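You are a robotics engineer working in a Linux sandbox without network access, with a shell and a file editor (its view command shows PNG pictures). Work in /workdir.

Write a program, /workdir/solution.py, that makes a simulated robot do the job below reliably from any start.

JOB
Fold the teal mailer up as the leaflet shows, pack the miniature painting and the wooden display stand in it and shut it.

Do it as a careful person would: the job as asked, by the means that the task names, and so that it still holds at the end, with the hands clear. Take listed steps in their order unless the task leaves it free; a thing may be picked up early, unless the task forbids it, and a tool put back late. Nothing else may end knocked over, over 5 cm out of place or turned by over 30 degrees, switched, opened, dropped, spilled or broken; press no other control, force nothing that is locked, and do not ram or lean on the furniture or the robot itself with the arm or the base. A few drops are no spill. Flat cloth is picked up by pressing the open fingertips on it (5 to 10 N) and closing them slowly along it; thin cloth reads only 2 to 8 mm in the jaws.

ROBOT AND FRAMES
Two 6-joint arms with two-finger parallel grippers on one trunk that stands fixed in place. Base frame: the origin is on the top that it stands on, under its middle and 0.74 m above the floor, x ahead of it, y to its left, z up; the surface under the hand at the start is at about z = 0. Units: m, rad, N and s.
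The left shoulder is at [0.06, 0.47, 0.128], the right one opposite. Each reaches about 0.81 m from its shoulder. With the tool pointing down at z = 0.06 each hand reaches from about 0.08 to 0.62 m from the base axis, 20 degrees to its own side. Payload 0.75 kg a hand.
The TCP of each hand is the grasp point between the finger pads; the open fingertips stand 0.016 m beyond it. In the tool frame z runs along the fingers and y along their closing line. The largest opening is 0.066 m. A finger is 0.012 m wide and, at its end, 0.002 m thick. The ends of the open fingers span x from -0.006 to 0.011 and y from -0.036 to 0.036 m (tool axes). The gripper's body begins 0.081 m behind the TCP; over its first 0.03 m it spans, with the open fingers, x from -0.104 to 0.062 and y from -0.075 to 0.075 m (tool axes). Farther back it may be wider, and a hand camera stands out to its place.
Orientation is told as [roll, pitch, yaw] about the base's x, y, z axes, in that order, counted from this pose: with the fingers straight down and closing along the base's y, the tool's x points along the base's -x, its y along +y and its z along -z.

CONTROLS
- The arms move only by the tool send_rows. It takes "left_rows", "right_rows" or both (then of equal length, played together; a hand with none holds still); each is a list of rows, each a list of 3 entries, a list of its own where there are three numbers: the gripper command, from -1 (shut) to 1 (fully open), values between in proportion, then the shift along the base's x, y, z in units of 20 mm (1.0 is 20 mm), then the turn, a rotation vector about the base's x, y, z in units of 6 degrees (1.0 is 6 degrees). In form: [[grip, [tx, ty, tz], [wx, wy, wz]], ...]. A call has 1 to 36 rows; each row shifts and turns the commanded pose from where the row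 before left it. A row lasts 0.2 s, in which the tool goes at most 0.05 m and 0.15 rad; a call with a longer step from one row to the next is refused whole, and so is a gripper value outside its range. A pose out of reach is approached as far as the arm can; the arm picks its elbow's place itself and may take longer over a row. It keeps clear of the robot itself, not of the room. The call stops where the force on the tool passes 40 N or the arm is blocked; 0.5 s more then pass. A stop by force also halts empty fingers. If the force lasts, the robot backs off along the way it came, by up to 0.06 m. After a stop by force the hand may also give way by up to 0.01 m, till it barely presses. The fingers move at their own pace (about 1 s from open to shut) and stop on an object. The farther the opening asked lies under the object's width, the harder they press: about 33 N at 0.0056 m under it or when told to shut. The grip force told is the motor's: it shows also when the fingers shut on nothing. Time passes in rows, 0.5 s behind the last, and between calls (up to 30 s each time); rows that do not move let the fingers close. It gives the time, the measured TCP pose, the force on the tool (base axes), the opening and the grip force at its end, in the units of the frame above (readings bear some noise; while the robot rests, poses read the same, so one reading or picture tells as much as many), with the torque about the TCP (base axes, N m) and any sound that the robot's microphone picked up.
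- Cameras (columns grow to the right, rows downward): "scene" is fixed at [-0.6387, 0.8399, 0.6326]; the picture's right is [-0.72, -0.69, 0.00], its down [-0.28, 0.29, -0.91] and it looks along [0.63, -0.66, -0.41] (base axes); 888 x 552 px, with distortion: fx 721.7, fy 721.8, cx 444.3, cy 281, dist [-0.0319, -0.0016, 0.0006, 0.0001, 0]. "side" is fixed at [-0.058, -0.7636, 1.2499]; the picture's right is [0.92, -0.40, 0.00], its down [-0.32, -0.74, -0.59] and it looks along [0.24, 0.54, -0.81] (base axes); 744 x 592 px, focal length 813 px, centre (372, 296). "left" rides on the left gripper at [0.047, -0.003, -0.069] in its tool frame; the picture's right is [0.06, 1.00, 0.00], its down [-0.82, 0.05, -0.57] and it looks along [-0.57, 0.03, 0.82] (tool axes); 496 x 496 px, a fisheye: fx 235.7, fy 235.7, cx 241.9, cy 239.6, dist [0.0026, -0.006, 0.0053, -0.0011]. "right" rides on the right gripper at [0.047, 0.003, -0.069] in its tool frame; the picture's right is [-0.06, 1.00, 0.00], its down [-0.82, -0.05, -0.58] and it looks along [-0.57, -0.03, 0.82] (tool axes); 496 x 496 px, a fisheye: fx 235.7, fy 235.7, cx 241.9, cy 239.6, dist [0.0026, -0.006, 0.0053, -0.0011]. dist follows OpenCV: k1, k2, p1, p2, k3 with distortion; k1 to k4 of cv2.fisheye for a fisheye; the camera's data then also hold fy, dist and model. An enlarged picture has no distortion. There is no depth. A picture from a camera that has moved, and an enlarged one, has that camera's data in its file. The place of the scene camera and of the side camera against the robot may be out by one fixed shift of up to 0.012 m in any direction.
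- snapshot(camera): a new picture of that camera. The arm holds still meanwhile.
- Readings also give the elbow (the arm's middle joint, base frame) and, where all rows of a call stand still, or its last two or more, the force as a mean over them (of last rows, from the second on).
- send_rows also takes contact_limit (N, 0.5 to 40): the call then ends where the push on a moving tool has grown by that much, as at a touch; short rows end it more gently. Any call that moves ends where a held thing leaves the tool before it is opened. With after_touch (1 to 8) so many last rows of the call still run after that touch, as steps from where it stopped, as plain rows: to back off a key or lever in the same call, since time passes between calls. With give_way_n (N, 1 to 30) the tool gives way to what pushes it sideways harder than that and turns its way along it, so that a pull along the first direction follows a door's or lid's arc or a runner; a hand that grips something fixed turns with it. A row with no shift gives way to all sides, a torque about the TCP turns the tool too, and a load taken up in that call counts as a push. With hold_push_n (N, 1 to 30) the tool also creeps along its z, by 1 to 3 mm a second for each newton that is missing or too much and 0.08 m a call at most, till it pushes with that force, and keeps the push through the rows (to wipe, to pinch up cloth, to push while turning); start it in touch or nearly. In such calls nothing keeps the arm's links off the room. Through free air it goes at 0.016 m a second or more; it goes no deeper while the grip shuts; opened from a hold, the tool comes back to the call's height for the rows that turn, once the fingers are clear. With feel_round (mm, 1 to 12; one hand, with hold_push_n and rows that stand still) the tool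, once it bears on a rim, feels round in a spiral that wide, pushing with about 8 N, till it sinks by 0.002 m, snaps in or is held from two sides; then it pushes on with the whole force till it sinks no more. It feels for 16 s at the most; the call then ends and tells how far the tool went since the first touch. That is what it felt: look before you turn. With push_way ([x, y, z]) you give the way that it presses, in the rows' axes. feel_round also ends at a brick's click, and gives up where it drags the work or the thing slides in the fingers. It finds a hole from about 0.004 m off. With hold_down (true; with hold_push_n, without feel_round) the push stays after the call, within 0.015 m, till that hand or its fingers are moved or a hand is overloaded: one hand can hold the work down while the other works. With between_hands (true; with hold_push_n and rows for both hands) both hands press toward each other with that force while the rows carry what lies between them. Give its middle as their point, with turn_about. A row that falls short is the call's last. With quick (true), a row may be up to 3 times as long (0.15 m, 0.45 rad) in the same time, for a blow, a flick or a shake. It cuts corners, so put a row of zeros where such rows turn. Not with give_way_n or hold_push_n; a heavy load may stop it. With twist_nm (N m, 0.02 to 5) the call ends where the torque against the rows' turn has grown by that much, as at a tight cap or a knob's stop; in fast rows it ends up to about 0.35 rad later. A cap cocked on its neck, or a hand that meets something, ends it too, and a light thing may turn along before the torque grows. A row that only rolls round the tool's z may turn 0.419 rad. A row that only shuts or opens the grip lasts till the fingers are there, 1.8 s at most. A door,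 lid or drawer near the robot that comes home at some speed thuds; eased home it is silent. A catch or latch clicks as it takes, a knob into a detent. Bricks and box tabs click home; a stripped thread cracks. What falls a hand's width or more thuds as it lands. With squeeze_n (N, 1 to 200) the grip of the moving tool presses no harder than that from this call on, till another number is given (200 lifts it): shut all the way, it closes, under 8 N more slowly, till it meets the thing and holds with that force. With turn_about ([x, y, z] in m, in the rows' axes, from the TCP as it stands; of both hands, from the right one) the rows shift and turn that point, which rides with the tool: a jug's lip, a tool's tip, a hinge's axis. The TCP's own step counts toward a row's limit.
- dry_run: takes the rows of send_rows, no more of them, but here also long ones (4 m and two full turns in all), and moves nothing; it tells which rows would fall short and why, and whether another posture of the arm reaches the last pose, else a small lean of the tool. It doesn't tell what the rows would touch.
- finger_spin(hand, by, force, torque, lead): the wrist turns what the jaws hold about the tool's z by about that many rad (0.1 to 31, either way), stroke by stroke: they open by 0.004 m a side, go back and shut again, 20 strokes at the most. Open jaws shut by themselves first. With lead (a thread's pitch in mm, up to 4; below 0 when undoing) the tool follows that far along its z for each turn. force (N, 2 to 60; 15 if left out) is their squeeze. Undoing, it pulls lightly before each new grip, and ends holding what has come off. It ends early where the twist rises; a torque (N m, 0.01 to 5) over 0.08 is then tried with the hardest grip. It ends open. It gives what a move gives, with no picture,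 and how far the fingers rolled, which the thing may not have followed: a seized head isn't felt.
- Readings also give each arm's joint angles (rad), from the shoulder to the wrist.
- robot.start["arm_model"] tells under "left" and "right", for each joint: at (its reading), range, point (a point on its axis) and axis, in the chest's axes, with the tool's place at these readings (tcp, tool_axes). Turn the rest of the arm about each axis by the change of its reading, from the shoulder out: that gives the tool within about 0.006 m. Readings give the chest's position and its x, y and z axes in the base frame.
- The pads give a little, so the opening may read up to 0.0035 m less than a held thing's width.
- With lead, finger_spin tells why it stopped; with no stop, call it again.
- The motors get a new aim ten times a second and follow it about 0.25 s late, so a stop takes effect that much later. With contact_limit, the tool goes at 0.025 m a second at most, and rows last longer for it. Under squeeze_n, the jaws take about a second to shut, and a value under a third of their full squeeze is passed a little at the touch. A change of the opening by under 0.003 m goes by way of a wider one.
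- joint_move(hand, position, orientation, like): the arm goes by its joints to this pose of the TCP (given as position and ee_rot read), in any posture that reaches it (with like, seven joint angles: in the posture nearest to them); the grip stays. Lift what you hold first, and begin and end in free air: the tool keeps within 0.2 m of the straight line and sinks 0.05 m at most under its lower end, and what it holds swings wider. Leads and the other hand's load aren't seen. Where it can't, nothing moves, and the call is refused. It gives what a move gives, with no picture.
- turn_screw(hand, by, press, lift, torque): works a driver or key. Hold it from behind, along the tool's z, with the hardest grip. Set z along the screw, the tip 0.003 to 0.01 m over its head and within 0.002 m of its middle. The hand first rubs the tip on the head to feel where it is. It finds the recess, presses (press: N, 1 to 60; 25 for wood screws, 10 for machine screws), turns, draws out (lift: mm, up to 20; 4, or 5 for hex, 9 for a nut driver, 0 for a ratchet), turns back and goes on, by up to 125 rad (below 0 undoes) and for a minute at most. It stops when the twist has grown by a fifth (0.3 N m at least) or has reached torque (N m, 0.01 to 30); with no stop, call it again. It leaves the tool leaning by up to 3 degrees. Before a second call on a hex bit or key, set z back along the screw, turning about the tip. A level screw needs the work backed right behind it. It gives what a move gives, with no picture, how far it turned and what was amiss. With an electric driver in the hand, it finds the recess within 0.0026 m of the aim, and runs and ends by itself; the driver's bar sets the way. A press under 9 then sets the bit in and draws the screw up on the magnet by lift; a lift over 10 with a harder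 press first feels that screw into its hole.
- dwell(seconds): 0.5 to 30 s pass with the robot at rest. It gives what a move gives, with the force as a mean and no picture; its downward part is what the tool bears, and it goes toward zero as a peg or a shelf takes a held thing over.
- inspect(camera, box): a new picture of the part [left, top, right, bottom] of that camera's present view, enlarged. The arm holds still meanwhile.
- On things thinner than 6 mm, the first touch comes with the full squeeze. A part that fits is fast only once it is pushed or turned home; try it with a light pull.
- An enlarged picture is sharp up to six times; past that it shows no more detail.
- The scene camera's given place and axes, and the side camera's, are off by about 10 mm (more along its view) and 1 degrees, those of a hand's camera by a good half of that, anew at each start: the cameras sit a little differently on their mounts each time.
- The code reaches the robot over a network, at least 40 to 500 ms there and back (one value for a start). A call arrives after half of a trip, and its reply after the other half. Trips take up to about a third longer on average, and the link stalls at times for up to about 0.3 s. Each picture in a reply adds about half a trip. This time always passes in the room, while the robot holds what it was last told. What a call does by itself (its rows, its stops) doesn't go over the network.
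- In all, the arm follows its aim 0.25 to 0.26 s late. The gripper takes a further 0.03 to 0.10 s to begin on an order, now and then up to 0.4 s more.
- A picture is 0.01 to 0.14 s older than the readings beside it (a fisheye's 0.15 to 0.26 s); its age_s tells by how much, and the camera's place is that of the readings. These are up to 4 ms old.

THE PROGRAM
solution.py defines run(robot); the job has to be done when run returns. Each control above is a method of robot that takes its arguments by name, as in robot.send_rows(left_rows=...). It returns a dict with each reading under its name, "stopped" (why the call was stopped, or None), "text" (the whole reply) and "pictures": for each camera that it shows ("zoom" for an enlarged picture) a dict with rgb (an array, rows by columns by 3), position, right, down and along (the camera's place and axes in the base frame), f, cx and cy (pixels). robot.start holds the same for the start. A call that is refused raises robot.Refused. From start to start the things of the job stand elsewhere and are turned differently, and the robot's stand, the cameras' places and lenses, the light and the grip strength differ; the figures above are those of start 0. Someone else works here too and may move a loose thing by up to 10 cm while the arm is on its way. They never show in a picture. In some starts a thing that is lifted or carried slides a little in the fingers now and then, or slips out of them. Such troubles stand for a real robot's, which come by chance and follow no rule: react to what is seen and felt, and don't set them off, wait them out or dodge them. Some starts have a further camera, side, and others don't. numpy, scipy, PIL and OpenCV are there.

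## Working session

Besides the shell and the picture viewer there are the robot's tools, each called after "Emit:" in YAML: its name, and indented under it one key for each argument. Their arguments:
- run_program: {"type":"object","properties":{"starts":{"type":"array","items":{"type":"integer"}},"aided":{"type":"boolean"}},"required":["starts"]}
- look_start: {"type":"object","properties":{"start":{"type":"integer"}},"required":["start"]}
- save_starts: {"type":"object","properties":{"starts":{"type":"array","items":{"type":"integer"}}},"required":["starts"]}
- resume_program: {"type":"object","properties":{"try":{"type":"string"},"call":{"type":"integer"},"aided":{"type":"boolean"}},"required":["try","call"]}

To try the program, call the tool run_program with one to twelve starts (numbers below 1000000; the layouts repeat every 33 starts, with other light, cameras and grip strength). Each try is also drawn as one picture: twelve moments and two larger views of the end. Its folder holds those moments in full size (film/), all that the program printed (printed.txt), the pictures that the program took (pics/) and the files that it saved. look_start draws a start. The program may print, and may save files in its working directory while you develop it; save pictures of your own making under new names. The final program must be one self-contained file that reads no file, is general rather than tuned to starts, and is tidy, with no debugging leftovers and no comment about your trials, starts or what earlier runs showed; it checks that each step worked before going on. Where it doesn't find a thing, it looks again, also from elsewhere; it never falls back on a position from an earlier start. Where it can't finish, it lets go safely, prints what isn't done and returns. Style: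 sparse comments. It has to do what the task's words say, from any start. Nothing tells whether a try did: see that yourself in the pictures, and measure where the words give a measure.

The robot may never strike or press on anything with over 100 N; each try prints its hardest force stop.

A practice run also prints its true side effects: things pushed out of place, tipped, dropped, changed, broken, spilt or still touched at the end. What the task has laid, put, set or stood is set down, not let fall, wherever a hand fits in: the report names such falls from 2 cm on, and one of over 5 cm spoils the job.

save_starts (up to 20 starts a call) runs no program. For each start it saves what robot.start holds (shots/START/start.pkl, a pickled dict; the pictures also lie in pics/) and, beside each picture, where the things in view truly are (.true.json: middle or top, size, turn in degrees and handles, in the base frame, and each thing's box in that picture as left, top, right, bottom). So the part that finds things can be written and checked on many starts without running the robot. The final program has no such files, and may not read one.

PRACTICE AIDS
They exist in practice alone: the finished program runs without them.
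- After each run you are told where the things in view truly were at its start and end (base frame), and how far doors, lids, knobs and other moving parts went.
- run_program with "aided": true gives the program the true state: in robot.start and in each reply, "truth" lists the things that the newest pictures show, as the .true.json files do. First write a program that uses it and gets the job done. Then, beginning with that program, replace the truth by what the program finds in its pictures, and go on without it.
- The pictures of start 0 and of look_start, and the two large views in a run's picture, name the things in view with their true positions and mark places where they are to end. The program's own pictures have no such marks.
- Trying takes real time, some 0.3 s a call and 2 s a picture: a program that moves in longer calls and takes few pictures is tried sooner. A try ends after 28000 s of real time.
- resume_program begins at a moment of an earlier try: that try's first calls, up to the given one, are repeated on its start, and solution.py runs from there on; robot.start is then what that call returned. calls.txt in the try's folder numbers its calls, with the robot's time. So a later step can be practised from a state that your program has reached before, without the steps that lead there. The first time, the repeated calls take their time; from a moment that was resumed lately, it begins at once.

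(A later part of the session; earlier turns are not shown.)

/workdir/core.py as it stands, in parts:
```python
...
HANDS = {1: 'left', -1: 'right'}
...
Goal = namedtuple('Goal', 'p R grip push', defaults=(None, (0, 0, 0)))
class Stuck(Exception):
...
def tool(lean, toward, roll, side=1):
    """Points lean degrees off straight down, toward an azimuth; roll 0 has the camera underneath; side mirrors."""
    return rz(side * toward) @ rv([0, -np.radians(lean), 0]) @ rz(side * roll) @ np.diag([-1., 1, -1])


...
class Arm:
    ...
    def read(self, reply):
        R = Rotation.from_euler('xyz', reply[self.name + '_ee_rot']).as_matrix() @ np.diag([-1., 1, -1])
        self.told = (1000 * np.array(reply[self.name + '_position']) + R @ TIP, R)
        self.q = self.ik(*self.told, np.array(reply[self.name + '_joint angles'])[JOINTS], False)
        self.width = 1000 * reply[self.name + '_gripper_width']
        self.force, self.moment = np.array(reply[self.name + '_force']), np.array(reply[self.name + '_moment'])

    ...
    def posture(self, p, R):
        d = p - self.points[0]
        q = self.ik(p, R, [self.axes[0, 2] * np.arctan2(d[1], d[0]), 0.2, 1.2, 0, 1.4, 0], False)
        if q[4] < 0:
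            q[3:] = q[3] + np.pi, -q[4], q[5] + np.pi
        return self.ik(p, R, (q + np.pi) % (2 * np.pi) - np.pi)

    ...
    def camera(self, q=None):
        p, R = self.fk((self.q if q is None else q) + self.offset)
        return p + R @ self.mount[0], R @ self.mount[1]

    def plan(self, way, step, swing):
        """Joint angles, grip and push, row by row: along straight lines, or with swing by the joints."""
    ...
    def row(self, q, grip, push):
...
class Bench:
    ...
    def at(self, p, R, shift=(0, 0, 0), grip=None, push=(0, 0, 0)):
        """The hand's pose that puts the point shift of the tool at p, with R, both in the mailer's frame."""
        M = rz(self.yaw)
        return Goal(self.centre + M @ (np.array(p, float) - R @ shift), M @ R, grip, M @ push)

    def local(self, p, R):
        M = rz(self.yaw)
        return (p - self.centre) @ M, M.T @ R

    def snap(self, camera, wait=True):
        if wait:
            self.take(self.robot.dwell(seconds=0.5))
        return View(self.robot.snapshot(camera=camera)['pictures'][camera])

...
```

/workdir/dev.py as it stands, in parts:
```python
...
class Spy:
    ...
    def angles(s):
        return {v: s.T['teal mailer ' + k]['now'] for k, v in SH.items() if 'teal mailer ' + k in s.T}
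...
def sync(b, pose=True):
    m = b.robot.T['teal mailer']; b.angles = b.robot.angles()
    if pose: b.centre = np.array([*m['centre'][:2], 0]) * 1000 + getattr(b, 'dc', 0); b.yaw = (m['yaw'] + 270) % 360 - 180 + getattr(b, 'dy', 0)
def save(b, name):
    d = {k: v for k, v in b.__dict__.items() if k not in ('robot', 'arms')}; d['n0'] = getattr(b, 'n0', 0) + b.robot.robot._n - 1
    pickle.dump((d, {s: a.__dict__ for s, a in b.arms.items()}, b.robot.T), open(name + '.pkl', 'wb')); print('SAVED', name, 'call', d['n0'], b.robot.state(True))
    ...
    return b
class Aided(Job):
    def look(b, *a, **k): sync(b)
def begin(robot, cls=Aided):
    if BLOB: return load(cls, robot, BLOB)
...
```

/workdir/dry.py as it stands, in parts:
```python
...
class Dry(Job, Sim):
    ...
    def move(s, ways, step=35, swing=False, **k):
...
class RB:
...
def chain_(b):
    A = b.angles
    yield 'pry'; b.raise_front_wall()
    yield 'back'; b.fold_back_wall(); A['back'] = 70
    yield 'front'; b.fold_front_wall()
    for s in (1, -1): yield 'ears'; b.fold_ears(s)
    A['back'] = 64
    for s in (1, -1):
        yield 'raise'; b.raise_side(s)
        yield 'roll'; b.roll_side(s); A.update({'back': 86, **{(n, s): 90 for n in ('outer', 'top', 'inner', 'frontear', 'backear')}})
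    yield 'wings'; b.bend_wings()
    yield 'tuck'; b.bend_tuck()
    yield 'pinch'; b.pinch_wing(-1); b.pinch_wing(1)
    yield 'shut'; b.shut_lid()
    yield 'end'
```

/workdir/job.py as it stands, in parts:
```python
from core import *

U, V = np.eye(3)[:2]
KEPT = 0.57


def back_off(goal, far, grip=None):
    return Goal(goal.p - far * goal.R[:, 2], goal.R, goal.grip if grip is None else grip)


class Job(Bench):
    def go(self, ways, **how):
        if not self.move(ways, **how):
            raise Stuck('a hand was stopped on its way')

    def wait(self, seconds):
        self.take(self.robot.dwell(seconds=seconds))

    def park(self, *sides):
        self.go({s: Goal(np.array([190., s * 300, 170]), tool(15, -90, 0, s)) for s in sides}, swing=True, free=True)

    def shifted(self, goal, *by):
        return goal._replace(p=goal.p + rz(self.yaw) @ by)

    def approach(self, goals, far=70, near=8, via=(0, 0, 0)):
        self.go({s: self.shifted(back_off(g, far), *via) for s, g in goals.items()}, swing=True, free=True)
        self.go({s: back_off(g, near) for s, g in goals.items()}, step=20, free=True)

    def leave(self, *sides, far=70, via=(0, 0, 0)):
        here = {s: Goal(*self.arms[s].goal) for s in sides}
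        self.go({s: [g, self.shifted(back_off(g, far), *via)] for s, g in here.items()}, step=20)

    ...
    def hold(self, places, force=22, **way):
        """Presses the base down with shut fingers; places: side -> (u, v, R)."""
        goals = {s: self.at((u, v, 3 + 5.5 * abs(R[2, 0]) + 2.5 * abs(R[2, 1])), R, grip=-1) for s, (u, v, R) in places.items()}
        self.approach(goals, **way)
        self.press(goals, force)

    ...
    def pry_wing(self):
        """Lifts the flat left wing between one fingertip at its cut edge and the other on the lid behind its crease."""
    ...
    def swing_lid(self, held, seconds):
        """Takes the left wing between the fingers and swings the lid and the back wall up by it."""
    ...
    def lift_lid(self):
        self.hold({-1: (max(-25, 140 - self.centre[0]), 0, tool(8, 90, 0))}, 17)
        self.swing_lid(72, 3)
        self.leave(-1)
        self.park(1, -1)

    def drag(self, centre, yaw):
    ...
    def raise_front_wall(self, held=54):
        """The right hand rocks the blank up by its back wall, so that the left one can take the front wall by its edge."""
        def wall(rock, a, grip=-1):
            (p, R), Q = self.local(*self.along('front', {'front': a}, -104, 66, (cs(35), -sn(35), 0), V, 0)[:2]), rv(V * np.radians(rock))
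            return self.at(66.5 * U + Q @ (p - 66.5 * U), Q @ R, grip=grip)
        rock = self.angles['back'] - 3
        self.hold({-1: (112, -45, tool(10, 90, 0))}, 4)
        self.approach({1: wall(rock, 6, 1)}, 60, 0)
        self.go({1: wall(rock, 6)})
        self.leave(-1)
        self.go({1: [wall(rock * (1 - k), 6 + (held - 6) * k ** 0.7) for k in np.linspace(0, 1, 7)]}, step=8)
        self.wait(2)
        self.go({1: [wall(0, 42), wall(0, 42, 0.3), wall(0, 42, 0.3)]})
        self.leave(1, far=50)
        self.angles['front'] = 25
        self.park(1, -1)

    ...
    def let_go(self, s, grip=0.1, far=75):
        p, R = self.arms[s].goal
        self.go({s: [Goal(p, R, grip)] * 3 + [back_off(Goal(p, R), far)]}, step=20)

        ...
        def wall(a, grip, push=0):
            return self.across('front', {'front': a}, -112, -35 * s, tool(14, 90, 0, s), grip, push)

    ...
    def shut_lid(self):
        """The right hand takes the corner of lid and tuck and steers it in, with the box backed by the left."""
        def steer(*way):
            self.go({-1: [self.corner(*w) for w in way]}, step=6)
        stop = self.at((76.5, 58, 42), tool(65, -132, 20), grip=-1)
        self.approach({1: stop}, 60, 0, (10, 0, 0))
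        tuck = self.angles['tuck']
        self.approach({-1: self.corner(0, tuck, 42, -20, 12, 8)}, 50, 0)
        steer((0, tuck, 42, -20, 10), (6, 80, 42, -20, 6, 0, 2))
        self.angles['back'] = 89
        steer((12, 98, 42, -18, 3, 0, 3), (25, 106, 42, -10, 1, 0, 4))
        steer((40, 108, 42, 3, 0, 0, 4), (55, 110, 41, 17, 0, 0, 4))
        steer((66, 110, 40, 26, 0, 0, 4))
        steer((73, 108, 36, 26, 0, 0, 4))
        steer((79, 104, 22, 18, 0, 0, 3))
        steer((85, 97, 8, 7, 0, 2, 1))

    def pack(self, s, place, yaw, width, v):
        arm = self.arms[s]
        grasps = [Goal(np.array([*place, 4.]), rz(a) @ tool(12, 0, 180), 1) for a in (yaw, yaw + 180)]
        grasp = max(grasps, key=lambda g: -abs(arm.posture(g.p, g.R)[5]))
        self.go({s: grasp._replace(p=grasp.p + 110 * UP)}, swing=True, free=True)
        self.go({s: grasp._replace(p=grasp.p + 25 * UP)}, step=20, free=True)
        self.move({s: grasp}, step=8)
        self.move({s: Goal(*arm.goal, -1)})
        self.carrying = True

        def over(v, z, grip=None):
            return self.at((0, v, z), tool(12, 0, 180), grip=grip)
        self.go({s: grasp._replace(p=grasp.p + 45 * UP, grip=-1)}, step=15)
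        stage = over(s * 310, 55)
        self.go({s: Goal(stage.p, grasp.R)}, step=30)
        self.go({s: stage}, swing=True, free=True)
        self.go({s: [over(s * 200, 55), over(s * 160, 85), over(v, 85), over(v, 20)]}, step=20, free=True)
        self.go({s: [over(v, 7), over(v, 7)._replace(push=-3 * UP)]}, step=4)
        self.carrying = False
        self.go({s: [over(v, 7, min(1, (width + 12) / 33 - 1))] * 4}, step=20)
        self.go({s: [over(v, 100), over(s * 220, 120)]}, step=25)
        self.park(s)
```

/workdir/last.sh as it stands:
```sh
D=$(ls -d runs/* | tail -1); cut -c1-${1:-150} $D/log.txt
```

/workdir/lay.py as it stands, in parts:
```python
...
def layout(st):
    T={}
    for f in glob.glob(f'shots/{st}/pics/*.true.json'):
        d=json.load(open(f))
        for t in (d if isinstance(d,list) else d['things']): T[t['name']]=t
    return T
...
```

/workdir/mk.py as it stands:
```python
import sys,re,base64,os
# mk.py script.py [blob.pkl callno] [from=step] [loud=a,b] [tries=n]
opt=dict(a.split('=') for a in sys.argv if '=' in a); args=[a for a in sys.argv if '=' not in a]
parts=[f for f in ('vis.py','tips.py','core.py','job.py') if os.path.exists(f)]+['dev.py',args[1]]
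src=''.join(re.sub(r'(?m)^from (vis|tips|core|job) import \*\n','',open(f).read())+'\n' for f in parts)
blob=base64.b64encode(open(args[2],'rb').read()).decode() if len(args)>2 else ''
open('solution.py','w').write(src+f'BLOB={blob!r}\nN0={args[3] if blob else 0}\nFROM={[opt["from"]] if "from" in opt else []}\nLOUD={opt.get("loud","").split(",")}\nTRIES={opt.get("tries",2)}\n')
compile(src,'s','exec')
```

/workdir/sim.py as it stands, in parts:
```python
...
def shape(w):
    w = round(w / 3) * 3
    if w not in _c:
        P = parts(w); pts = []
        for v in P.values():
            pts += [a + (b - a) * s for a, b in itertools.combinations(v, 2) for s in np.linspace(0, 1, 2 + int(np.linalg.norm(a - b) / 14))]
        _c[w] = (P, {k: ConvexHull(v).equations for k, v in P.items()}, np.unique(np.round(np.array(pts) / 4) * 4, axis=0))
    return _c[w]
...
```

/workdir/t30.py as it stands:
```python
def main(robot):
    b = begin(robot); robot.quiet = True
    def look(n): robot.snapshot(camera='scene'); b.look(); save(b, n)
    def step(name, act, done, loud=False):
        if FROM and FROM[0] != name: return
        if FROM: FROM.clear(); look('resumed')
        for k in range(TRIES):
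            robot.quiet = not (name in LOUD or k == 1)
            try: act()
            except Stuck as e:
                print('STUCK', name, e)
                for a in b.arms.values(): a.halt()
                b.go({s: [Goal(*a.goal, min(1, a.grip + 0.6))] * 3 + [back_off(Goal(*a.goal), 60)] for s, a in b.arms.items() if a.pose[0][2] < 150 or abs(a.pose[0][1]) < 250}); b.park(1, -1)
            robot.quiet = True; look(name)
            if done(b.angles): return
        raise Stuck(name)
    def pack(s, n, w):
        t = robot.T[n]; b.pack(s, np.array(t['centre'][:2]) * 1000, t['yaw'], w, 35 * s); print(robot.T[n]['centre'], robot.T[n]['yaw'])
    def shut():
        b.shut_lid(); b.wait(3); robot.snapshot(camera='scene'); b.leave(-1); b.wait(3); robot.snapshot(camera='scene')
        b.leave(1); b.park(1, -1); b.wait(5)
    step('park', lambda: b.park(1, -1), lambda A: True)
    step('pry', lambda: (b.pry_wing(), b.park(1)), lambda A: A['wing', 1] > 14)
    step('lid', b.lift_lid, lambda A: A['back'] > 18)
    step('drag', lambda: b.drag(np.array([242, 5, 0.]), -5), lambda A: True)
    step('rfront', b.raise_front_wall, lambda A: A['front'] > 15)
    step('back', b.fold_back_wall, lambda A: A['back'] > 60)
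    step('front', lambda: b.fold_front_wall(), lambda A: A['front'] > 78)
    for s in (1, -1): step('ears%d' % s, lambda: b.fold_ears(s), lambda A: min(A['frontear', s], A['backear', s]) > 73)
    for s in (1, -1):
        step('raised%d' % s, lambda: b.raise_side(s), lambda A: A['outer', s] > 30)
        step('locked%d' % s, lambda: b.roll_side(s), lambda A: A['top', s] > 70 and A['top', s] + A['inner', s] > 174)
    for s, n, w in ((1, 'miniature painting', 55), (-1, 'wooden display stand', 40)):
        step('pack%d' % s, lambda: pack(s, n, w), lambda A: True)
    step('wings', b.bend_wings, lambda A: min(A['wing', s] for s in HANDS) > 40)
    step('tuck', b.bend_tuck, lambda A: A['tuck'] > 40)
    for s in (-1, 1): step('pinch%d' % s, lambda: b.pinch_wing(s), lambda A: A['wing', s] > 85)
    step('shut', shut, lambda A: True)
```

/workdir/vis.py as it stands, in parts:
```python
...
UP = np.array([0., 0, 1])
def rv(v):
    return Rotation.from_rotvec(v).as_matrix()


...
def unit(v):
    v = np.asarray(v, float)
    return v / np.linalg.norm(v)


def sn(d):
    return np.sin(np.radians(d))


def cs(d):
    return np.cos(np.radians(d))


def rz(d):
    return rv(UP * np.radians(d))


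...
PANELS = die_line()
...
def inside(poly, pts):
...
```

View /workdir/runs/074_start23/film.png

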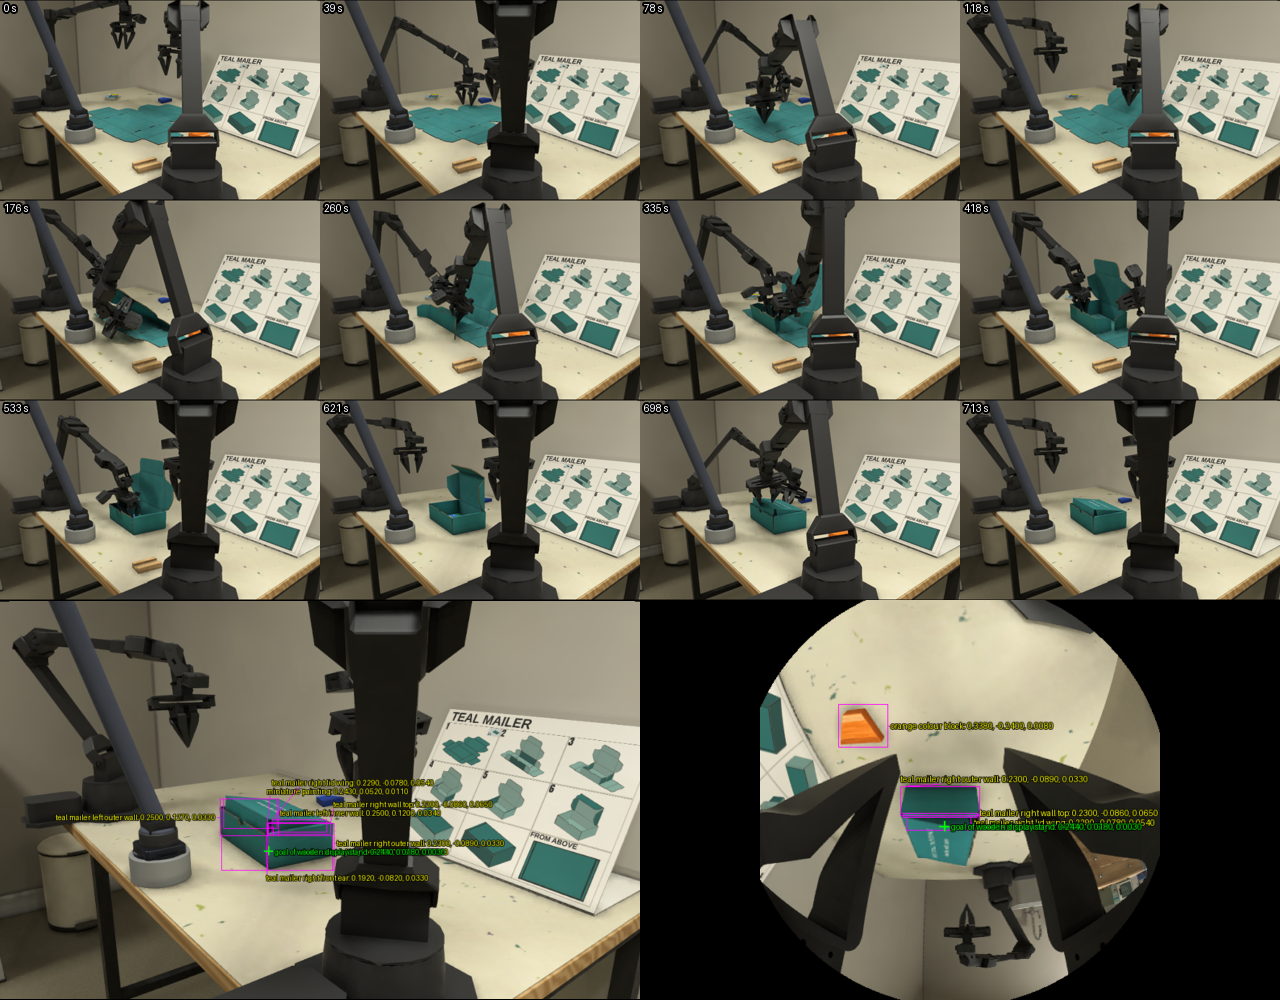

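```bash
cd /workdir && ls runs/074_start23/ runs/074_start23/pics | tr '\n' ' ' | cut -c1-900; echo; ls -d runs/*/pics | while read d; do n=$(ls $d | grep -c "left.png\|right.png"); [ $n -gt 13 ] && echo $d $n; done | tail; cat tips.py; cat lay.py; ls shots/5 shots/5/pics; cat runs/074_start23/pics/$(ls runs/074_start23/pics | grep json | tail -1) | cut -c1-600
```

```text
runs/074_start23/: calls.txt film film.png locked-1.pkl locked1.pkl log.txt pack-1.pkl pack1.pkl pics pinch-1.pkl pinch1.pkl printed.txt raised-1.pkl resumed.pkl shut.pkl solution.py tuck.pkl wings.pkl  runs/074_start23/pics: 203_scene.json 203_scene.png 204_scene.json 204_scene.png 230_scene.json 230_scene.png 243_scene.json 243_scene.png 266_scene.json 266_scene.png 280_scene.json 280_scene.png 293_scene.json 293_scene.png 303_scene.json 303_scene.png 318_scene.json 318_scene.png 331_scene.json 331_scene.png 344_scene.json 344_scene.png 357_scene.json 357_scene.png 360_scene.json 360_scene.png 364_scene.json 364_scene.png 

runs/009_start2/pics 74
runs/009_start23/pics 74
runs/009_start31/pics 74
runs/020_start23/pics 14
from vis import *
def tip_corners(views):
    """The two corners of each open fingertip in a hand camera's pictures: left pair, then right pair."""
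    light = np.percentile([v.light for v in views], 80, axis=0).astype(np.float32)
    x0, y0 = (views[0].c - [200, 130]).astype(int)
    fine = cv2.resize(light[y0:y0 + 220, x0:x0 + 400], None, fx=4, fy=4, interpolation=cv2.INTER_CUBIC)
    level = (np.percentile(fine, 15) + cv2.dilate(fine, np.ones((25, 25)))) / 2
    dark = cv2.morphologyEx((fine < np.minimum(level, 100)).astype(np.uint8), cv2.MORPH_OPEN, np.ones((5, 5)))
    out = []
    for side, half in ((1, dark[:, :800]), (-1, dark[:, :799:-1])):
        loops = cv2.findContours(np.ascontiguousarray(half), cv2.RETR_EXTERNAL, cv2.CHAIN_APPROX_NONE)[0]
        c = max(loops, key=cv2.contourArea)[:, 0].astype(float)
        c = np.roll(c, -np.argmax(c @ [0.8, -1]), 0)
        dist = np.linalg.norm(c - c[0], axis=1) / 4
        lines = []
        for way, near, far in ((1, 4, 22), (-1, 4, 14), (-1, 28, 46)):
            d = dist[::way]
            q = c[::way][np.argmax(d > near):np.argmax(d > far)]
            n = np.linalg.svd(q - q.mean(0), full_matrices=False)[2][1]
            lines.append([*n, -n @ q.mean(0)])
        for a, b in zip(lines, lines[1:]):
            x, y, w = np.cross(a, b)
            out.append([x0 - 0.375 + (x / w if side > 0 else 1599 - x / w) / 4, y0 - 0.375 + y / w / 4])
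    return np.array(out)
from vis import *
import json,glob,pickle
def layout(st):
    T={}
    for f in glob.glob(f'shots/{st}/pics/*.true.json'):
        d=json.load(open(f))
        for t in (d if isinstance(d,list) else d['things']): T[t['name']]=t
    return T
if __name__=='__main__':
  ims=[]; names=set()
  for st in range(33):
    T=layout(st); im=np.full((200,250,3),255,np.uint8); S=0.25
    px=lambda p: np.round(np.c_[125-np.array(p)[:,1]*S,175-np.array(p)[:,0]*S]*16).astype(np.int32)
    m=T['teal mailer']; c=np.array(m['centre'][:2])*1000; M=rz(m['yaw']+90)[:2,:2]
    for n,P in PANELS.items(): cv2.polylines(im,[px(np.array(P[3])@M.T+c)],True,(130,130,0),1,cv2.LINE_AA,4)
    cv2.circle(im,(125,175),12,(0,0,0),-1)
    for n,t in T.items():
        if n.startswith('teal') or n.startswith('goal') or 'size' not in t: continue
        names.add(n); a,b=np.array(t['size'][:2])*500
        col=(0,0,255) if 'painting' in n else (0,140,0) if 'display' in n else (120,120,120)
        cv2.polylines(im,[px(np.array([(a,b),(a,-b),(-a,-b),(-a,b)])@rz(t['yaw'])[:2,:2].T+np.array(t['centre'][:2])*1000)],True,col,2 if col[0]==0 else 1,cv2.LINE_AA,4)
    cv2.putText(im,f"{st} {c[0]:.0f},{c[1]:.0f},{m['yaw']+90:.0f}",(2,12),0,0.45,(0,0,0),1); im[-1]=0; im[:,-1]=0
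    ims.append(im)
  ims+=[ims[0]*0]*3
  cv2.imwrite('pics/m.png',np.vstack([np.hstack(ims[i:i+6]) for i in range(0,36,6)])); print(names)
shots/5:
pics
start.pkl

shots/5/pics:
000_left.json
000_left.png
000_left.true.json
000_right.json
000_right.png
000_right.true.json
000_scene.json
000_scene.png
000_scene.true.json
000_side.json
000_side.png
000_side.true.json
{"position": [-0.3054, -0.8176, 0.3574], "right": [0.7761, -0.6306, 0.0], "down": [-0.1553, -0.1911, -0.9692], "along": [0.6112, 0.7522, -0.2463], "f": 721.7, "cx": 444.3, "cy": 281.0, "fy": 721.8, "dist": [-0.0319, -0.0016, 0.0006, 0.0001, 0], "model": "radial", "age_s": 0.108}
```

```bash
cd /workdir && python3 - <<'EOF'
s = open('job.py').read()
s = s.replace('''        self.go({s: Goal(np.array([190., s * 300, 170]), tool(15, -90, 0, s)) for s in sides}, swing=True, free=True)
''', '''        self.go({s: Goal(np.array([165., s * 255, 290]), tool(43, -68, 0, s), 1) for s in sides}, swing=True, free=True)
''')
s = s.replace('''    def pack(self''', '''    def press_lid(self):
        def goal(z, push=0):
            return self.at((-44, 0, z), tool(20, -90, 0), grip=-1, push=-push * UP)
        self.approach({1: goal(66 + 115 * cs(self.angles['lid']))}, 50, 12)
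        self.go({1: [goal(72, 3), goal(68, 6)]}, step=4)
        self.go({1: goal(67, 10)})
        self.wait(5)
        self.go({1: goal(80)}, step=4)
        self.leave(1)
        self.park(1)

    def pack(self''')
s = s.replace('''        steer((85, 97, 8, 7, 0, 2, 1))
''', '''        steer((85, 97, 8, 7, 0, 2, 1))
        self.let_go(-1, 1)
        self.leave(1)
        self.angles.update(lid=80, tuck=95)
        self.park(1, -1)
''')
open('job.py', 'w').write(s)
s = open('dry.py').read()
s = s.replace("    yield 'end'", "    b.press_lid(); yield 'end'")
open('dry.py', 'w').write(s)
EOF
cat > d15.py <<'EOF'
from dry import *
b = Dry(238, 12, -3); b.robot = RB(); b.every = 2; b.checking = False; b.park(1, -1); b.checking = True; b.angles = {'back': 27, ('wing', 1): 25}
print([np.degrees(a.q).round() for a in b.arms.values()], b.arms[1].camera()[0])
low = []
old = b.check
def check(hands, angles, touch={}):
    for h, (g, w) in hands.items():
        X = shape(w)[2] @ g[1].T + g[0]; X = X[X[:, 2] < 24]
        if len(X): low.append((b.st, b.local(X, np.eye(3))[0][:, :2]))
    return old(hands, angles, touch)
b.check = check
for b.st in chain_(b): pass
pickle.dump(low, open('low.pkl', 'wb'))
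for w, d in b.log.items():
    x = sorted((round(v), k) for k, v in d.items() if v < 6 and 'joint' not in k)
    if x: print(w, ' | '.join(f'{v} {k}' for v, k in x[:3]).replace("'", ''))
from lay import layout
im = np.full((760, 1000, 3), 255, np.uint8); px = lambda p: np.round(np.c_[500 - np.array(p)[:, 1], 640 - np.array(p)[:, 0]]).astype(np.int32)
M = rz(b.yaw)[:2, :2]
for st, X in low:
    for q in px(X @ M.T + b.centre[:2]): cv2.circle(im, tuple(q), 2, (200, 200, 255), -1)
for n, P in PANELS.items(): cv2.polylines(im, [px(np.array(P[3]) @ M.T + b.centre[:2])], True, (130, 130, 0), 1)
for st in range(33):
    for n, t in layout(st).items():
        if n.startswith('teal') or n.startswith('goal') or 'size' not in t: continue
        a, c = np.array(t['size'][:2]) * 500; col = (0, 0, 255) if 'painting' in n else (0, 140, 0) if 'display' in n else (120, 120, 120)
        q = px(np.array([(a, c), (a, -c), (-a, -c), (-a, c)]) @ rz(t['yaw'])[:2, :2].T + np.array(t['centre'][:2]) * 1000)
        cv2.polylines(im, [q], True, col, 1); cv2.putText(im, str(st), tuple(q.mean(0).astype(int) - [6, -4]), 0, 0.4, col, 1)
cv2.circle(im, (500, 640), 50, (0, 0, 0), 1)
for y in (30, 970): cv2.circle(im, (y, 580), 72, (0, 0, 0), 1)
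cv2.imwrite('pics/m.png', im)
EOF
python3 d15.py
```

```text
[array([ 58., -50., 124.,   8.,  64., -11.]), array([ 58., -50., 124.,   8.,  64., -11.])] [129.  336.8 322.4]
raise_front_wall:130 -5 R fin-1 back | -5 R fin-1 lid
swing_lid:89 -2 R fin-1 front | 0 R fin-1 (frontear, -1)
fold_ears:165 -1 L rail (wing, 1) | 2 R rail (wing, -1)
fold_ears:169 -1 L rail (wing, 1) | 2 R rail (wing, -1)
roll_side:245 -7 R fin-1 (wing, -1) | -3 L tip-1 front | 5 L fin+1 (inner, 1)
bend_tuck:320 -3 L tip-1 front | 5 L fin+1 (inner, 1) | 5 L fin+1 (top, 1)
pinch_wing:307 -3 L tip-1 front | -2 R tip+1 front | 5 L fin+1 (inner, 1)
shut_lid:344 -1 L tip-1 (wing, 1) | -1 L tip-1 lid | 4 L tip+1 (wing, 1)
shut_lid:346 3 L tip-1 back | 6 L tip-1 lid
steer:342 -16 R fish tuck | -13 R rail tuck
shut_lid:355 5 R rail tuck
shut_lid:356 6 R rail tuck
```

View /workdir/pics/m.png

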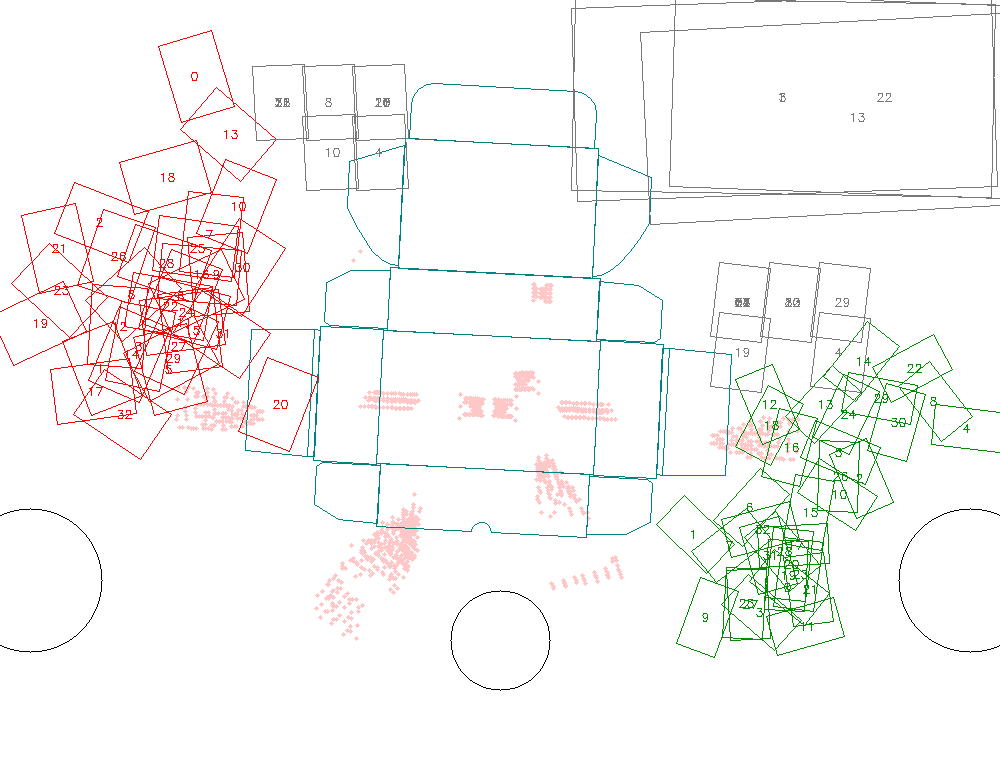

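```bash
cd /workdir && python3 - <<'EOF'
from lay import *
L = []
for st in range(33):
    T = layout(st)
    for s, n in ((1, 'miniature painting'), (-1, 'wooden display stand')):
        if n in T: L.append((st, s, round(T[n]['centre'][0] * 1000), round(T[n]['centre'][1] * 1000), T[n]['yaw']))
        else: print('missing', st, n)
open('t31.py', 'w').write(f'L={L}\n' + '''
import copy
def main(robot):
    b = robot.b = Aided(robot); robot.quiet = True; b.park(1, -1); why = {}
    for st, s, x, y, yaw in L:
        out = ''
        for lean in (12, -12, 28, -28):
            for a in (yaw, yaw + 180):
                g = Goal(np.array([x, y, 4.]), rz(a) @ tool(lean, 0, 180), 1); arm = copy.deepcopy(b.arms[s])
                try:
                    rows = [arm.row(*r) for r in arm.plan([g._replace(p=g.p + 60 * UP)], 50, True)]; rows += [arm.row(*r) for r in arm.plan([g], 30, False)]
                    t = robot.dry_run(**{HANDS[s] + '_rows': rows})['text']; k = why.setdefault(re.sub(r'[-\\d.]+', '', t)[:110], (len(why), t))[0]
                except Stuck: k = 'x'
                except robot.Refused: k = 'r'
                out += f' {k}'
            if '0' in out: break
        if out != ' 0 0': print(st, s, x, y, yaw, out)
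    for k, v in why.items(): print(v[0], v[1][:330])
''')
EOF
python3 mk.py t31.py
```

```text
(no output)
```

Emit:
run_program:
  starts: [23]

```text
start 23: the program ran to its end; ended at 27 s after 149 calls; force stops 0; side effects: none; picture: runs/075_start23/film.png
truly, at the start (base frame, m): teal mailer middle [0.217, 0.042, 0.002], turned -84.0 degrees; miniature painting middle [0.35, 0.441, 0.008], turned 47.0 degrees; teal mailer inside top [0.221, 0.042, 0.003], turned -84.0 degrees; wooden display stand middle [0.066, -0.298, 0.008], turned -8.0 degrees; teal mailer right back ear middle [0.326, -0.083, 0.002], turned to 0.0 degrees (shut 90.0, open 0.0); teal mailer right lid wing middle [0.423, -0.059, 0.002], turned to 0.0 degrees (shut 90.0, open 0.0); teal mailer right outer wall middle [0.23, -0.098, 0.002], turned to 0.0 degrees (shut 90.0, open 0.0); teal mailer right wall top middle [0.233, -0.132, 0.002], turned to 0.0 degrees (shut 90.0, open 0.0); teal mailer back wall middle [0.314, 0.051, 0.002], turned to -0.0 degrees (shut 90.0, open 0.0); teal mailer right inner wall middle [0.237, -0.166, 0.002], turned to 0.0 degrees (shut 90.0, open 0.0); orange colour block middle [0.338, -0.24, 0.008], turned -7.0 degrees; teal mailer lid middle [0.41, 0.06, 0.002], turned to -0.0 degrees (shut 90.0, open 0.0); teal mailer right front ear middle [0.133, -0.102, 0.002], turned to -0.0 degrees (shut 90.0, open 0.0); teal mailer left back ear middle [0.3, 0.185, 0.002], turned to 0.0 degrees (shut 90.0, open 0.0); teal mailer tuck flap middle [0.503, 0.069, 0.002], turned to -0.0 degrees (shut 90.0, open 0.0); teal mailer left outer wall middle [0.203, 0.181, 0.002], turned to 0.0 degrees (shut 90.0, open 0.0)
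truly, at the end (base frame, m): teal mailer middle [0.217, 0.042, 0.002], turned -84.0 degrees; miniature painting middle [0.35, 0.441, 0.008], turned 47.0 degrees; teal mailer inside top [0.221, 0.042, 0.003], turned -84.0 degrees; wooden display stand middle [0.066, -0.298, 0.008], turned -8.0 degrees; teal mailer left inner wall middle [0.197, 0.25, 0.002], turned to 0.0 degrees (shut 90.0, open 0.0); teal mailer left wall top middle [0.2, 0.216, 0.002], turned to 0.0 degrees (shut 90.0, open 0.0); teal mailer left outer wall middle [0.203, 0.181, 0.002], turned to 0.0 degrees (shut 90.0, open 0.0); teal mailer left front ear middle [0.107, 0.167, 0.002], turned to -0.0 degrees (shut 90.0, open 0.0); teal mailer right inner wall middle [0.237, -0.166, 0.002], turned to 0.0 degrees (shut 90.0, open 0.0); teal mailer right wall top middle [0.233, -0.132, 0.002], turned to 0.0 degrees (shut 90.0, open 0.0); teal mailer left back ear middle [0.3, 0.185, 0.002], turned to 0.0 degrees (shut 90.0, open 0.0); teal mailer right front ear middle [0.133, -0.102, 0.002], turned to -0.0 degrees (shut 90.0, open 0.0); orange colour block middle [0.338, -0.24, 0.008], turned -7.0 degrees; teal mailer right outer wall middle [0.23, -0.098, 0.002], turned to 0.0 degrees (shut 90.0, open 0.0); teal mailer front wall middle [0.119, 0.032, 0.002], turned to 0.0 degrees (shut 90.0, open 0.0); teal mailer right back ear middle [0.326, -0.083, 0.002], turned to 0.0 degrees (shut 90.0, open 0.0)
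truly, parts that move: teal mailer right back ear turns from 90 (shut) to 0 (open) degrees: 0 at the start, 0 to 0 on the way, 0 at the end; teal mailer right lid wing turns from 90 (shut) to 0 (open) degrees: 0 at the start, 0 to 0 on the way, 0 at the end; teal mailer right outer wall turns from 90 (shut) to 0 (open) degrees: 0 at the start, 0 to 0 on the way, 0 at the end; teal mailer right wall top turns from 90 (shut) to 0 (open) degrees: 0 at the start, 0 to 0 on the way, 0 at the end; teal mailer back wall turns from 90 (shut) to 0 (open) degrees: -0 at the start, -0 to -0 on the way, -0 at the end; teal mailer right inner wall turns from 90 (shut) to 0 (open) degrees: 0 at the start, 0 to 0 on the way, 0 at the end; teal mailer lid turns from 90 (shut) to 0 (open) degrees: -0 at the start, -0 to -0 on the way, -0 at the end; teal mailer right front ear turns from 90 (shut) to 0 (open) degrees: -0 at the start, -0 to -0 on the way, -0 at the end
```

```bash
cd /workdir && sh last.sh 340
```

```text
2 -1 162 -361 -157.0  0 1
4 -1 212 -468 -96.0  1 2 3 2 3 3 3 2
5 -1 188 -340 68.0  4 0
10 -1 146 -337 -123.0  0 1
11 -1 14 -305 -74.0  0 1
15 -1 128 -308 169.0  0 4
17 -1 95 -293 -87.0  0 1
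21 -1 51 -308 8.0  1 1 2 2 2 1 1 2
23 -1 66 -298 -8.0  4 0
26 -1 164 -338 178.0  5 1 1 4 0 2
30 -1 218 -396 164.0  0 1
0 every row is in reach
1 right hand would fall short: row 22, 23 (row 22: the arm would meet the robot's body; short by 0.027 m and 0.0 rad; no clear posture reaches the last pose from here; it does with the tool turned by [-0.209, 0.489, 0.0] rad about the base axes)
2 right hand would fall short: row 25, 26, 27 (row 25: the arm would meet the robot's body; short by 0.006 m and 0.07 rad; no clear posture reaches the last pose from here; it does with the tool turned by [0.052, 0.506, 0.105] rad about the base axes)
3 right hand would fall short: row 10, 11, 12, 13 (row 10: the arm would meet the robot's body; short by 0.004 m and 0.017 rad; no clear posture reaches the last pose from here; it does with the tool turned by [-0.332, 0.401, 0.07] rad about the base axes)
4 right hand would fall short: row 29 (row 29: the arm would meet the robot's body; short by 0.013 m and 0.0 rad; no clear posture reaches the last pose from here; it does with the tool turned by [-0.244, -0.105, -0.035] rad about the base axes)
5 right hand would fall short: row 16 (row 16: the arm would meet the robot's body; short by 0.011 m and 0.0 rad; another posture of the arm reaches the last pose)
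```

```bash
cd /workdir && python3 - <<'EOF'
s = open('job.py').read()
a = s.index('    def pack(self')
s = s[:a] + '''    def reachable(self, s, grasp):
        arm = copy.deepcopy(self.arms[s])
        grasp = grasp._replace(p=grasp.p + 5 * unit((arm.points[0] - grasp.p) * [1, 1, 0]))
        try:
            rows = [arm.row(*r) for r in arm.plan([above(grasp, 70)], 50, True)]
            rows += [arm.row(*r) for r in arm.plan([grasp], 35, False)]
            return 'fall short' not in self.robot.dry_run(**{arm.name + '_rows': rows})['text']
        except (Stuck, self.robot.Refused):
            return False

    def choose_grasp(self, s, place, slants=PLAIN):
        """The first of the slants that the arm can take there, with the long side of the hand away from the mailer."""
        for slant in slants:
            grasps = [grasp_at(place, half, *slant) for half in (0, 180)]
            for grasp in sorted(grasps, key=lambda g: g.R[1, 0] * s + 0.2 * abs(self.arms[s].posture(g.p, g.R)[5])):
                if self.reachable(s, grasp):
                    return grasp

    def pick(self, item, s, slants):
        """Gives the hand's goal at the grasp."""
        arm, place = self.arms[s], self.places[item]
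        grasp = self.choose_grasp(s, place, slants)
        if not grasp:
            raise Stuck(f'no grasp reaches the {item.name}')
        for height in (110, 70):
            self.go({s: above(grasp, height)}, swing=True, free=True)
            now = self.spot(item, s, place)
            if now is None or np.linalg.norm((now - place)[:2]) > 25:
                raise Stuck(f'the {item.name} is no longer where it was')
            grasp = Goal(grasp.p + [*(now - place)[:2], 0], rz((now[2] - place[2] + 90) % 180 - 90) @ grasp.R, 1)
            place = now
        self.go({s: above(grasp, 24)}, step=20, free=True)
        self.move({s: grasp}, step=8)
        self.move({s: Goal(*arm.goal, -1)})
        if abs(arm.width + 1.5 - item.width) > 5:
            raise Stuck(f'the fingers missed the {item.name}')
        self.carrying = True
        grasp = Goal(*arm.pose)
        self.go({s: above(grasp, 28)}, step=10)
        return grasp

    def put(self, item, s, goal):
        self.go({s: above(goal, 14)}, step=15, free=True)
        if self.arms[s].width < item.width - 8:
            raise Stuck(f'the {item.name} slipped out')
        self.go({s: [goal, goal._replace(push=-3 * UP)]}, step=4)
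        self.carrying = False
        self.go({s: [goal._replace(grip=min(1, (item.width + 14) / 33 - 1))] * 4})
        self.go({s: above(goal, 95)}, step=25)

    def set_aside(self, item, s):
        """Carries the item, low over the table, to a free place from which the plain grasp can take it."""
        start = self.places[item]
        spots = [np.array([x, s * y, a]) for x in range(40, 420, 30) for y in range(250, 470, 30) for a in (0, 45, 90, 135)]
        spots = [p for p in spots if not self.in_the_way(item, p, 25) and self.clear(item, start, p)
                 and 205 < np.hypot(*(p[:2] - self.arms[s].points[0, :2])) < 400]
        spots.sort(key=lambda p: np.hypot(*(p - start)[:2]) + 0.3 * abs((p[2] - start[2] + 90) % 180 - 90))
        first = self.choose_grasp(s, start, PLAIN + SLANTED)
        for spot in spots[:25] if first else ():
            turn = rz((spot[2] - start[2] + 90) % 180 - 90)
            if self.choose_grasp(s, spot) and self.reachable(s, Goal(np.array([*spot[:2], first.p[2]]), turn @ first.R)):
                break
        else:
            raise Stuck(f'there is no free place for the {item.name}')
        grasp = self.pick(item, s, PLAIN + SLANTED)
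        goal = Goal(np.array([*spot[:2], grasp.p[2]]), turn @ grasp.R)
        self.go({s: above(goal, 28)}, step=20)
        self.put(item, s, goal)
        self.park(s)

    def in_the_way(self, item, place, margin=10):
        """Whether the item lies where the blank will slide or the hands will work."""
        X = outline(item, place, margin)
        for *centre, yaw in np.linspace([*self.centre[:2], self.yaw], [*WORKPLACE[:2], WORK_YAW], 6):
            u, v = ((X - centre) @ rz(yaw)[:2, :2]).T
            if ((abs(u) < 70) & (abs(v) < 245) | (abs(u) < 132) & (abs(v) < 170)).any():
                return True
        return ((abs(u + 25) < 35) & (abs(v) < 332) | (abs(u + 170) < 75) & (abs(v) < 195)).any()

    def clear(self, item, start, end):
        """Whether the way is clear of the other things and the place also of the flat blank."""
        X = (outline(item, end, 20) - self.centre[:2]) @ rz(self.yaw)[:2, :2]
        others = [outline(i, p) for i, p in self.places.items() if i is not item] + self.others
        return not any(inside(P[3], X).any() for P in PANELS.values()) and \\
            all(np.linalg.norm(o - end[:2], axis=1).min() > 70 for o in others)

    def pack(self, item, s):
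        def over(v, z):
            return self.at((0, v, z), tool(12, 0, 180))
        grasp = self.pick(item, s, PLAIN)
        stage = over(s * 300, 45)
        self.go({s: Goal(stage.p, grasp.R)}, step=30)
        self.go({s: stage}, swing=True, free=True)
        self.go({s: [over(s * 190, 45), over(s * 160, 95), over(item.v, 95)]}, step=25, free=True)
        self.put(item, s, over(item.v, grasp.p[2] + 3))
        self.go({s: over(s * 220, 130)})
        self.park(s)
'''
s = s.replace('''KEPT = 0.57
''', '''KEPT = 0.57
WORKPLACE, WORK_YAW = np.array([240., 14, 0]), -4
Item = namedtuple('Item', 'name length width v')
PAINTING, STAND = Item('painting', 80, 55, 35), Item('display stand', 70, 40, -35)
PLAIN = [(0, 12, 0)]
SLANTED = [(turn, lean, tilt) for tilt in (0, 8, -8) for turn in (0, 26, -26) for lean in (-12, 28, -28)]


def above(goal, far):
    return goal._replace(p=goal.p + far * UP)


def grasp_at(place, half, turn, lean, tilt):
    R = rz(place[2] + half + turn) @ rv(U * np.radians(tilt)) @ tool(lean, 0, 180)
    return Goal(np.array([*place[:2], 2.8 + 6 * abs(sn(lean)) + 30 * abs(sn(tilt))]), R, 1)


def outline(item, place, margin=0):
    grid = np.linspace(-1, 1, 7)
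    X = np.array([(a, b) for a in grid for b in grid]) * (np.array([item.length, item.width]) / 2 + margin)
    return X @ rz(place[2])[:2, :2].T + place[:2]
''')
s = s.replace('from core import *\n', 'from core import *\nimport copy\n')
s = s.replace('''        self.hold({-1: (max(-25, 140 - self.centre[0]), 0, tool(8, 90, 0))}, 17)
        self.swing_lid(72, 3)
''', '''        u = np.clip(140 - self.centre[0], -25, 5)
        self.hold({-1: (u, 0, tool(8, 90, 0))}, 17)
        self.swing_lid(74 - u / 2, 4)
''')
s = s.replace('''        rock = self.angles['back'] - 3
        self.hold({-1: (112, -45, tool(10, 90, 0))}, 4)
        self.approach({1: wall(rock, 6, 1)}, 60, 0)
        self.go({1: wall(rock, 6)})
        self.leave(-1)
        self.go({1: [wall(rock * (1 - k), 6 + (held - 6) * k ** 0.7) for k in np.linspace(0, 1, 7)]}, step=8)
''', '''
        def back(a):
            return self.at((66.5 + 46 * cs(a), -45, 4.5 + 46 * sn(a)), tool(10, 90, 0), grip=-1)
        rock, start = 24, self.angles.get('front', 0) + 6
        self.approach({-1: back(self.angles['back'])})
        self.go({-1: back(max(0, self.angles['back'] - rock - 3))}, step=5)
        self.approach({1: wall(rock, start, 1)}, 60, 0)
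        self.go({1: wall(rock, start)})
        self.leave(-1)
        self.go({1: [wall(rock * (1 - k), start + (held - start) * k ** 0.7) for k in np.linspace(0, 1, 7)]}, step=8)
''')
s = s.replace('''    def shifted(''', '''    def survey_pose(self, s):
        return Goal(np.array([370., 360, 250]) if s > 0 else np.array([190., -330, 250]), tool(0, -90, 0, s), 1)

    def shifted(''')
open('job.py', 'w').write(s)

s = open('dev.py').read()
s = s.replace('''class Aided(Job):
    def look(b, *a, **k): sync(b)
''', '''TN = {'painting': 'miniature painting', 'display stand': 'wooden display stand'}
REC = []
def record(b, kind, sides, **k):
    for i, s in enumerate(sides):
        v = b.snap(HANDS[s], i == 0); k[s] = (cv2.imencode('.png', v.pic['rgb'])[1], {a: c for a, c in v.pic.items() if a != 'rgb'}, b.arms[s].camera())
    if kind == 'look': b.robot.snapshot(camera='scene')
    REC.append(dict(k, kind=kind, centre=b.centre.copy(), yaw=b.yaw, angles=dict(b.angles), T={n: {a: t.get(a) for a in ('centre', 'yaw', 'now', 'size', 'tilt')} for n, t in b.robot.T.items()}, dc=b.dc, dy=b.dy))
    pickle.dump(REC, open('rec.pkl', 'wb'))
class Aided(Job):
    def true(b, item):
        t = b.robot.T[TN[item.name]]; return np.array([1000 * t['centre'][0], 1000 * t['centre'][1], t['yaw']])
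    def look(b, name=''): record(b, 'look', HANDS, name=name); sync(b)
    def survey(b):
        b.go({s: b.survey_pose(s) for s in HANDS}, swing=True, free=True); record(b, 'survey', HANDS)
        b.places = {i: b.true(i) for i in (PAINTING, STAND)}
        b.others = [outline(Item('', 74, 52, 0), np.array([1000 * t['centre'][0], 1000 * t['centre'][1], t['yaw']])) for n, t in b.robot.T.items() if 'block' in n]
    def spot(b, item, s, place):
        record(b, 'spot', [s], item=item.name); return b.true(item)
''')
s = s.replace("d = {k: v for k, v in b.__dict__.items() if k not in ('robot', 'arms')}", "d = {k: v for k, v in b.__dict__.items() if k not in ('robot', 'arms', 'places')}")
open('dev.py', 'w').write(s)

s = open('t30.py').read()
s = s.replace("def look(n): robot.snapshot(camera='scene'); b.look(); save(b, n)", "def look(n): b.look(n); save(b, n)")
a, c = s.index('    def pack('), s.index("    step('park'")
s = s[:a] + '''    def inbox(i): return np.abs((b.true(i)[:2] - b.centre[:2]) @ rz(b.yaw)[:2, :2] / [60, 95]).max() < 1
    def side(i): return 1 if b.true(i)[1] > 0 else -1
    def aside(i):
        b.survey()
        if b.in_the_way(i, b.places[i]) or not b.choose_grasp(side(i), b.places[i]): print('ASIDE', i.name, b.true(i)); b.set_aside(i, side(i)); print(b.true(i))
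        b.park(1, -1)
    def pack(i):
        b.survey(); b.park(-side(i)); b.pack(i, side(i)); print(i.name, (b.true(i)[:2] - b.centre[:2]) @ rz(b.yaw)[:2, :2], b.true(i)[2] - b.yaw)
''' + s[c:]
s = s.replace("    step('pry'", "    for i in (PAINTING, STAND): step('aside', lambda: aside(i), lambda A: not b.in_the_way(i, b.true(i)))\n    step('pry'")
s = s.replace("b.drag(np.array([242, 5, 0.]), -5)", "b.drag(WORKPLACE, WORK_YAW)")
s = s.replace('''    for s, n, w in ((1, 'miniature painting', 55), (-1, 'wooden display stand', 40)):
        step('pack%d' % s, lambda: pack(s, n, w), lambda A: True)
''', '''    for i in (PAINTING, STAND): step('pack' + i.name[0], lambda: pack(i), lambda A: inbox(i))
''')
s = s.replace("step('shut', shut, lambda A: True)", "step('shut', b.shut_lid, lambda A: A['lid'] > 68)\n    step('press', b.press_lid, lambda A: A['lid'] > 87); b.wait(20); look('end')")
s = s.replace("print('STUCK', name, e)", "print('STUCK', name, e); b.carrying = False").replace("(b.pry_wing(), b.park(1))", "(b.pry_wing(), b.park(1, -1))")
open('t30.py', 'w').write(s)
EOF
cat > d16.py <<'EOF'
from dry import *
from lay import layout
for st in range(33):
    T = layout(st); m = T['teal mailer']; b = Dry(m['centre'][0] * 1000, m['centre'][1] * 1000, m['yaw'] + 90)
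    P = {i: np.array([T[n]['centre'][0] * 1000, T[n]['centre'][1] * 1000, T[n]['yaw']]) for i, n in ((PAINTING, 'miniature painting'), (STAND, 'wooden display stand'))}
    b.places = P; b.others = [outline(Item('', 74, 52, 0), np.array([1000 * t['centre'][0], 1000 * t['centre'][1], t['yaw']])) for n, t in T.items() if 'block' in n]
    for i, p in P.items():
        if b.in_the_way(i, p) or (st in (4, 21) and i is STAND):
            s = np.sign(p[1]); spots = [np.array([x, s * y, a]) for x in range(40, 420, 30) for y in range(250, 470, 30) for a in (0, 45, 90, 135)]
            spots = [q for q in spots if not b.in_the_way(i, q, 25) and b.clear(i, p, q) and 205 < np.hypot(*(q[:2] - b.arms[s].points[0, :2])) < 400]
            print(st, i.name, p, len(spots), min(spots, key=lambda q: np.hypot(*(q - p)[:2]), default=None))
EOF
python3 d16.py; python3 mk.py t30.py loud=press
```

```text
1 painting [272. 398.  22.] 64 [280. 400. 135.]
1 display stand [ 106. -195.   46.] 105 [ 100. -250.   90.]
3 painting [294. 360. -11.] 69 [310. 370. 135.]
4 display stand [ 212. -468.  -96.] 54 [ 280. -460.    0.]
5 painting [271. 330.  15.] 76 [310. 370. 135.]
5 display stand [ 188. -340.   68.] 104 [ 250. -370.    0.]
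6 display stand [ 133. -251.  138.] 105 [ 100. -250.   90.]
9 painting [ 366.  282. -175.] 92 [370. 280. 135.]
9 display stand [  23. -207.  160.] 138 [  40. -250.    0.]
10 display stand [ 146. -337. -123.] 134 [ 250. -370.    0.]
12 display stand [ 236. -267. -158.] 104 [ 280. -340.   45.]
13 display stand [ 236. -323.  137.] 63 [ 250. -370.    0.]
14 painting [286. 371. -23.] 84 [310. 370. 135.]
15 painting [ 310.  310. -173.] 82 [340. 340.   0.]
15 display stand [ 128. -308.  169.] 104 [  70. -250.    0.]
16 display stand [ 193. -289.  165.] 110 [ 250. -370.    0.]
18 display stand [ 215. -269.  -29.] 105 [ 280. -340.   45.]
20 painting [236. 222. -22.] 92 [340. 310.   0.]
21 display stand [  51. -308.    8.] 105 [  40. -250.    0.]
24 painting [ 328.  316. -105.] 80 [370. 310.  45.]
24 display stand [ 226. -346.  154.] 104 [ 250. -370.    0.]
26 display stand [ 164. -338.  178.] 142 [ 250. -370.    0.]
27 painting [294. 324. 155.] 91 [340. 310.   0.]
29 painting [282. 329. -61.] 92 [310. 370. 135.]
30 painting [373. 260. -33.] 91 [370. 280. 135.]
31 painting [307. 279.  56.] 87 [340. 340.   0.]
32 painting [ 226.  378. -124.] 84 [280. 400. 135.]
```

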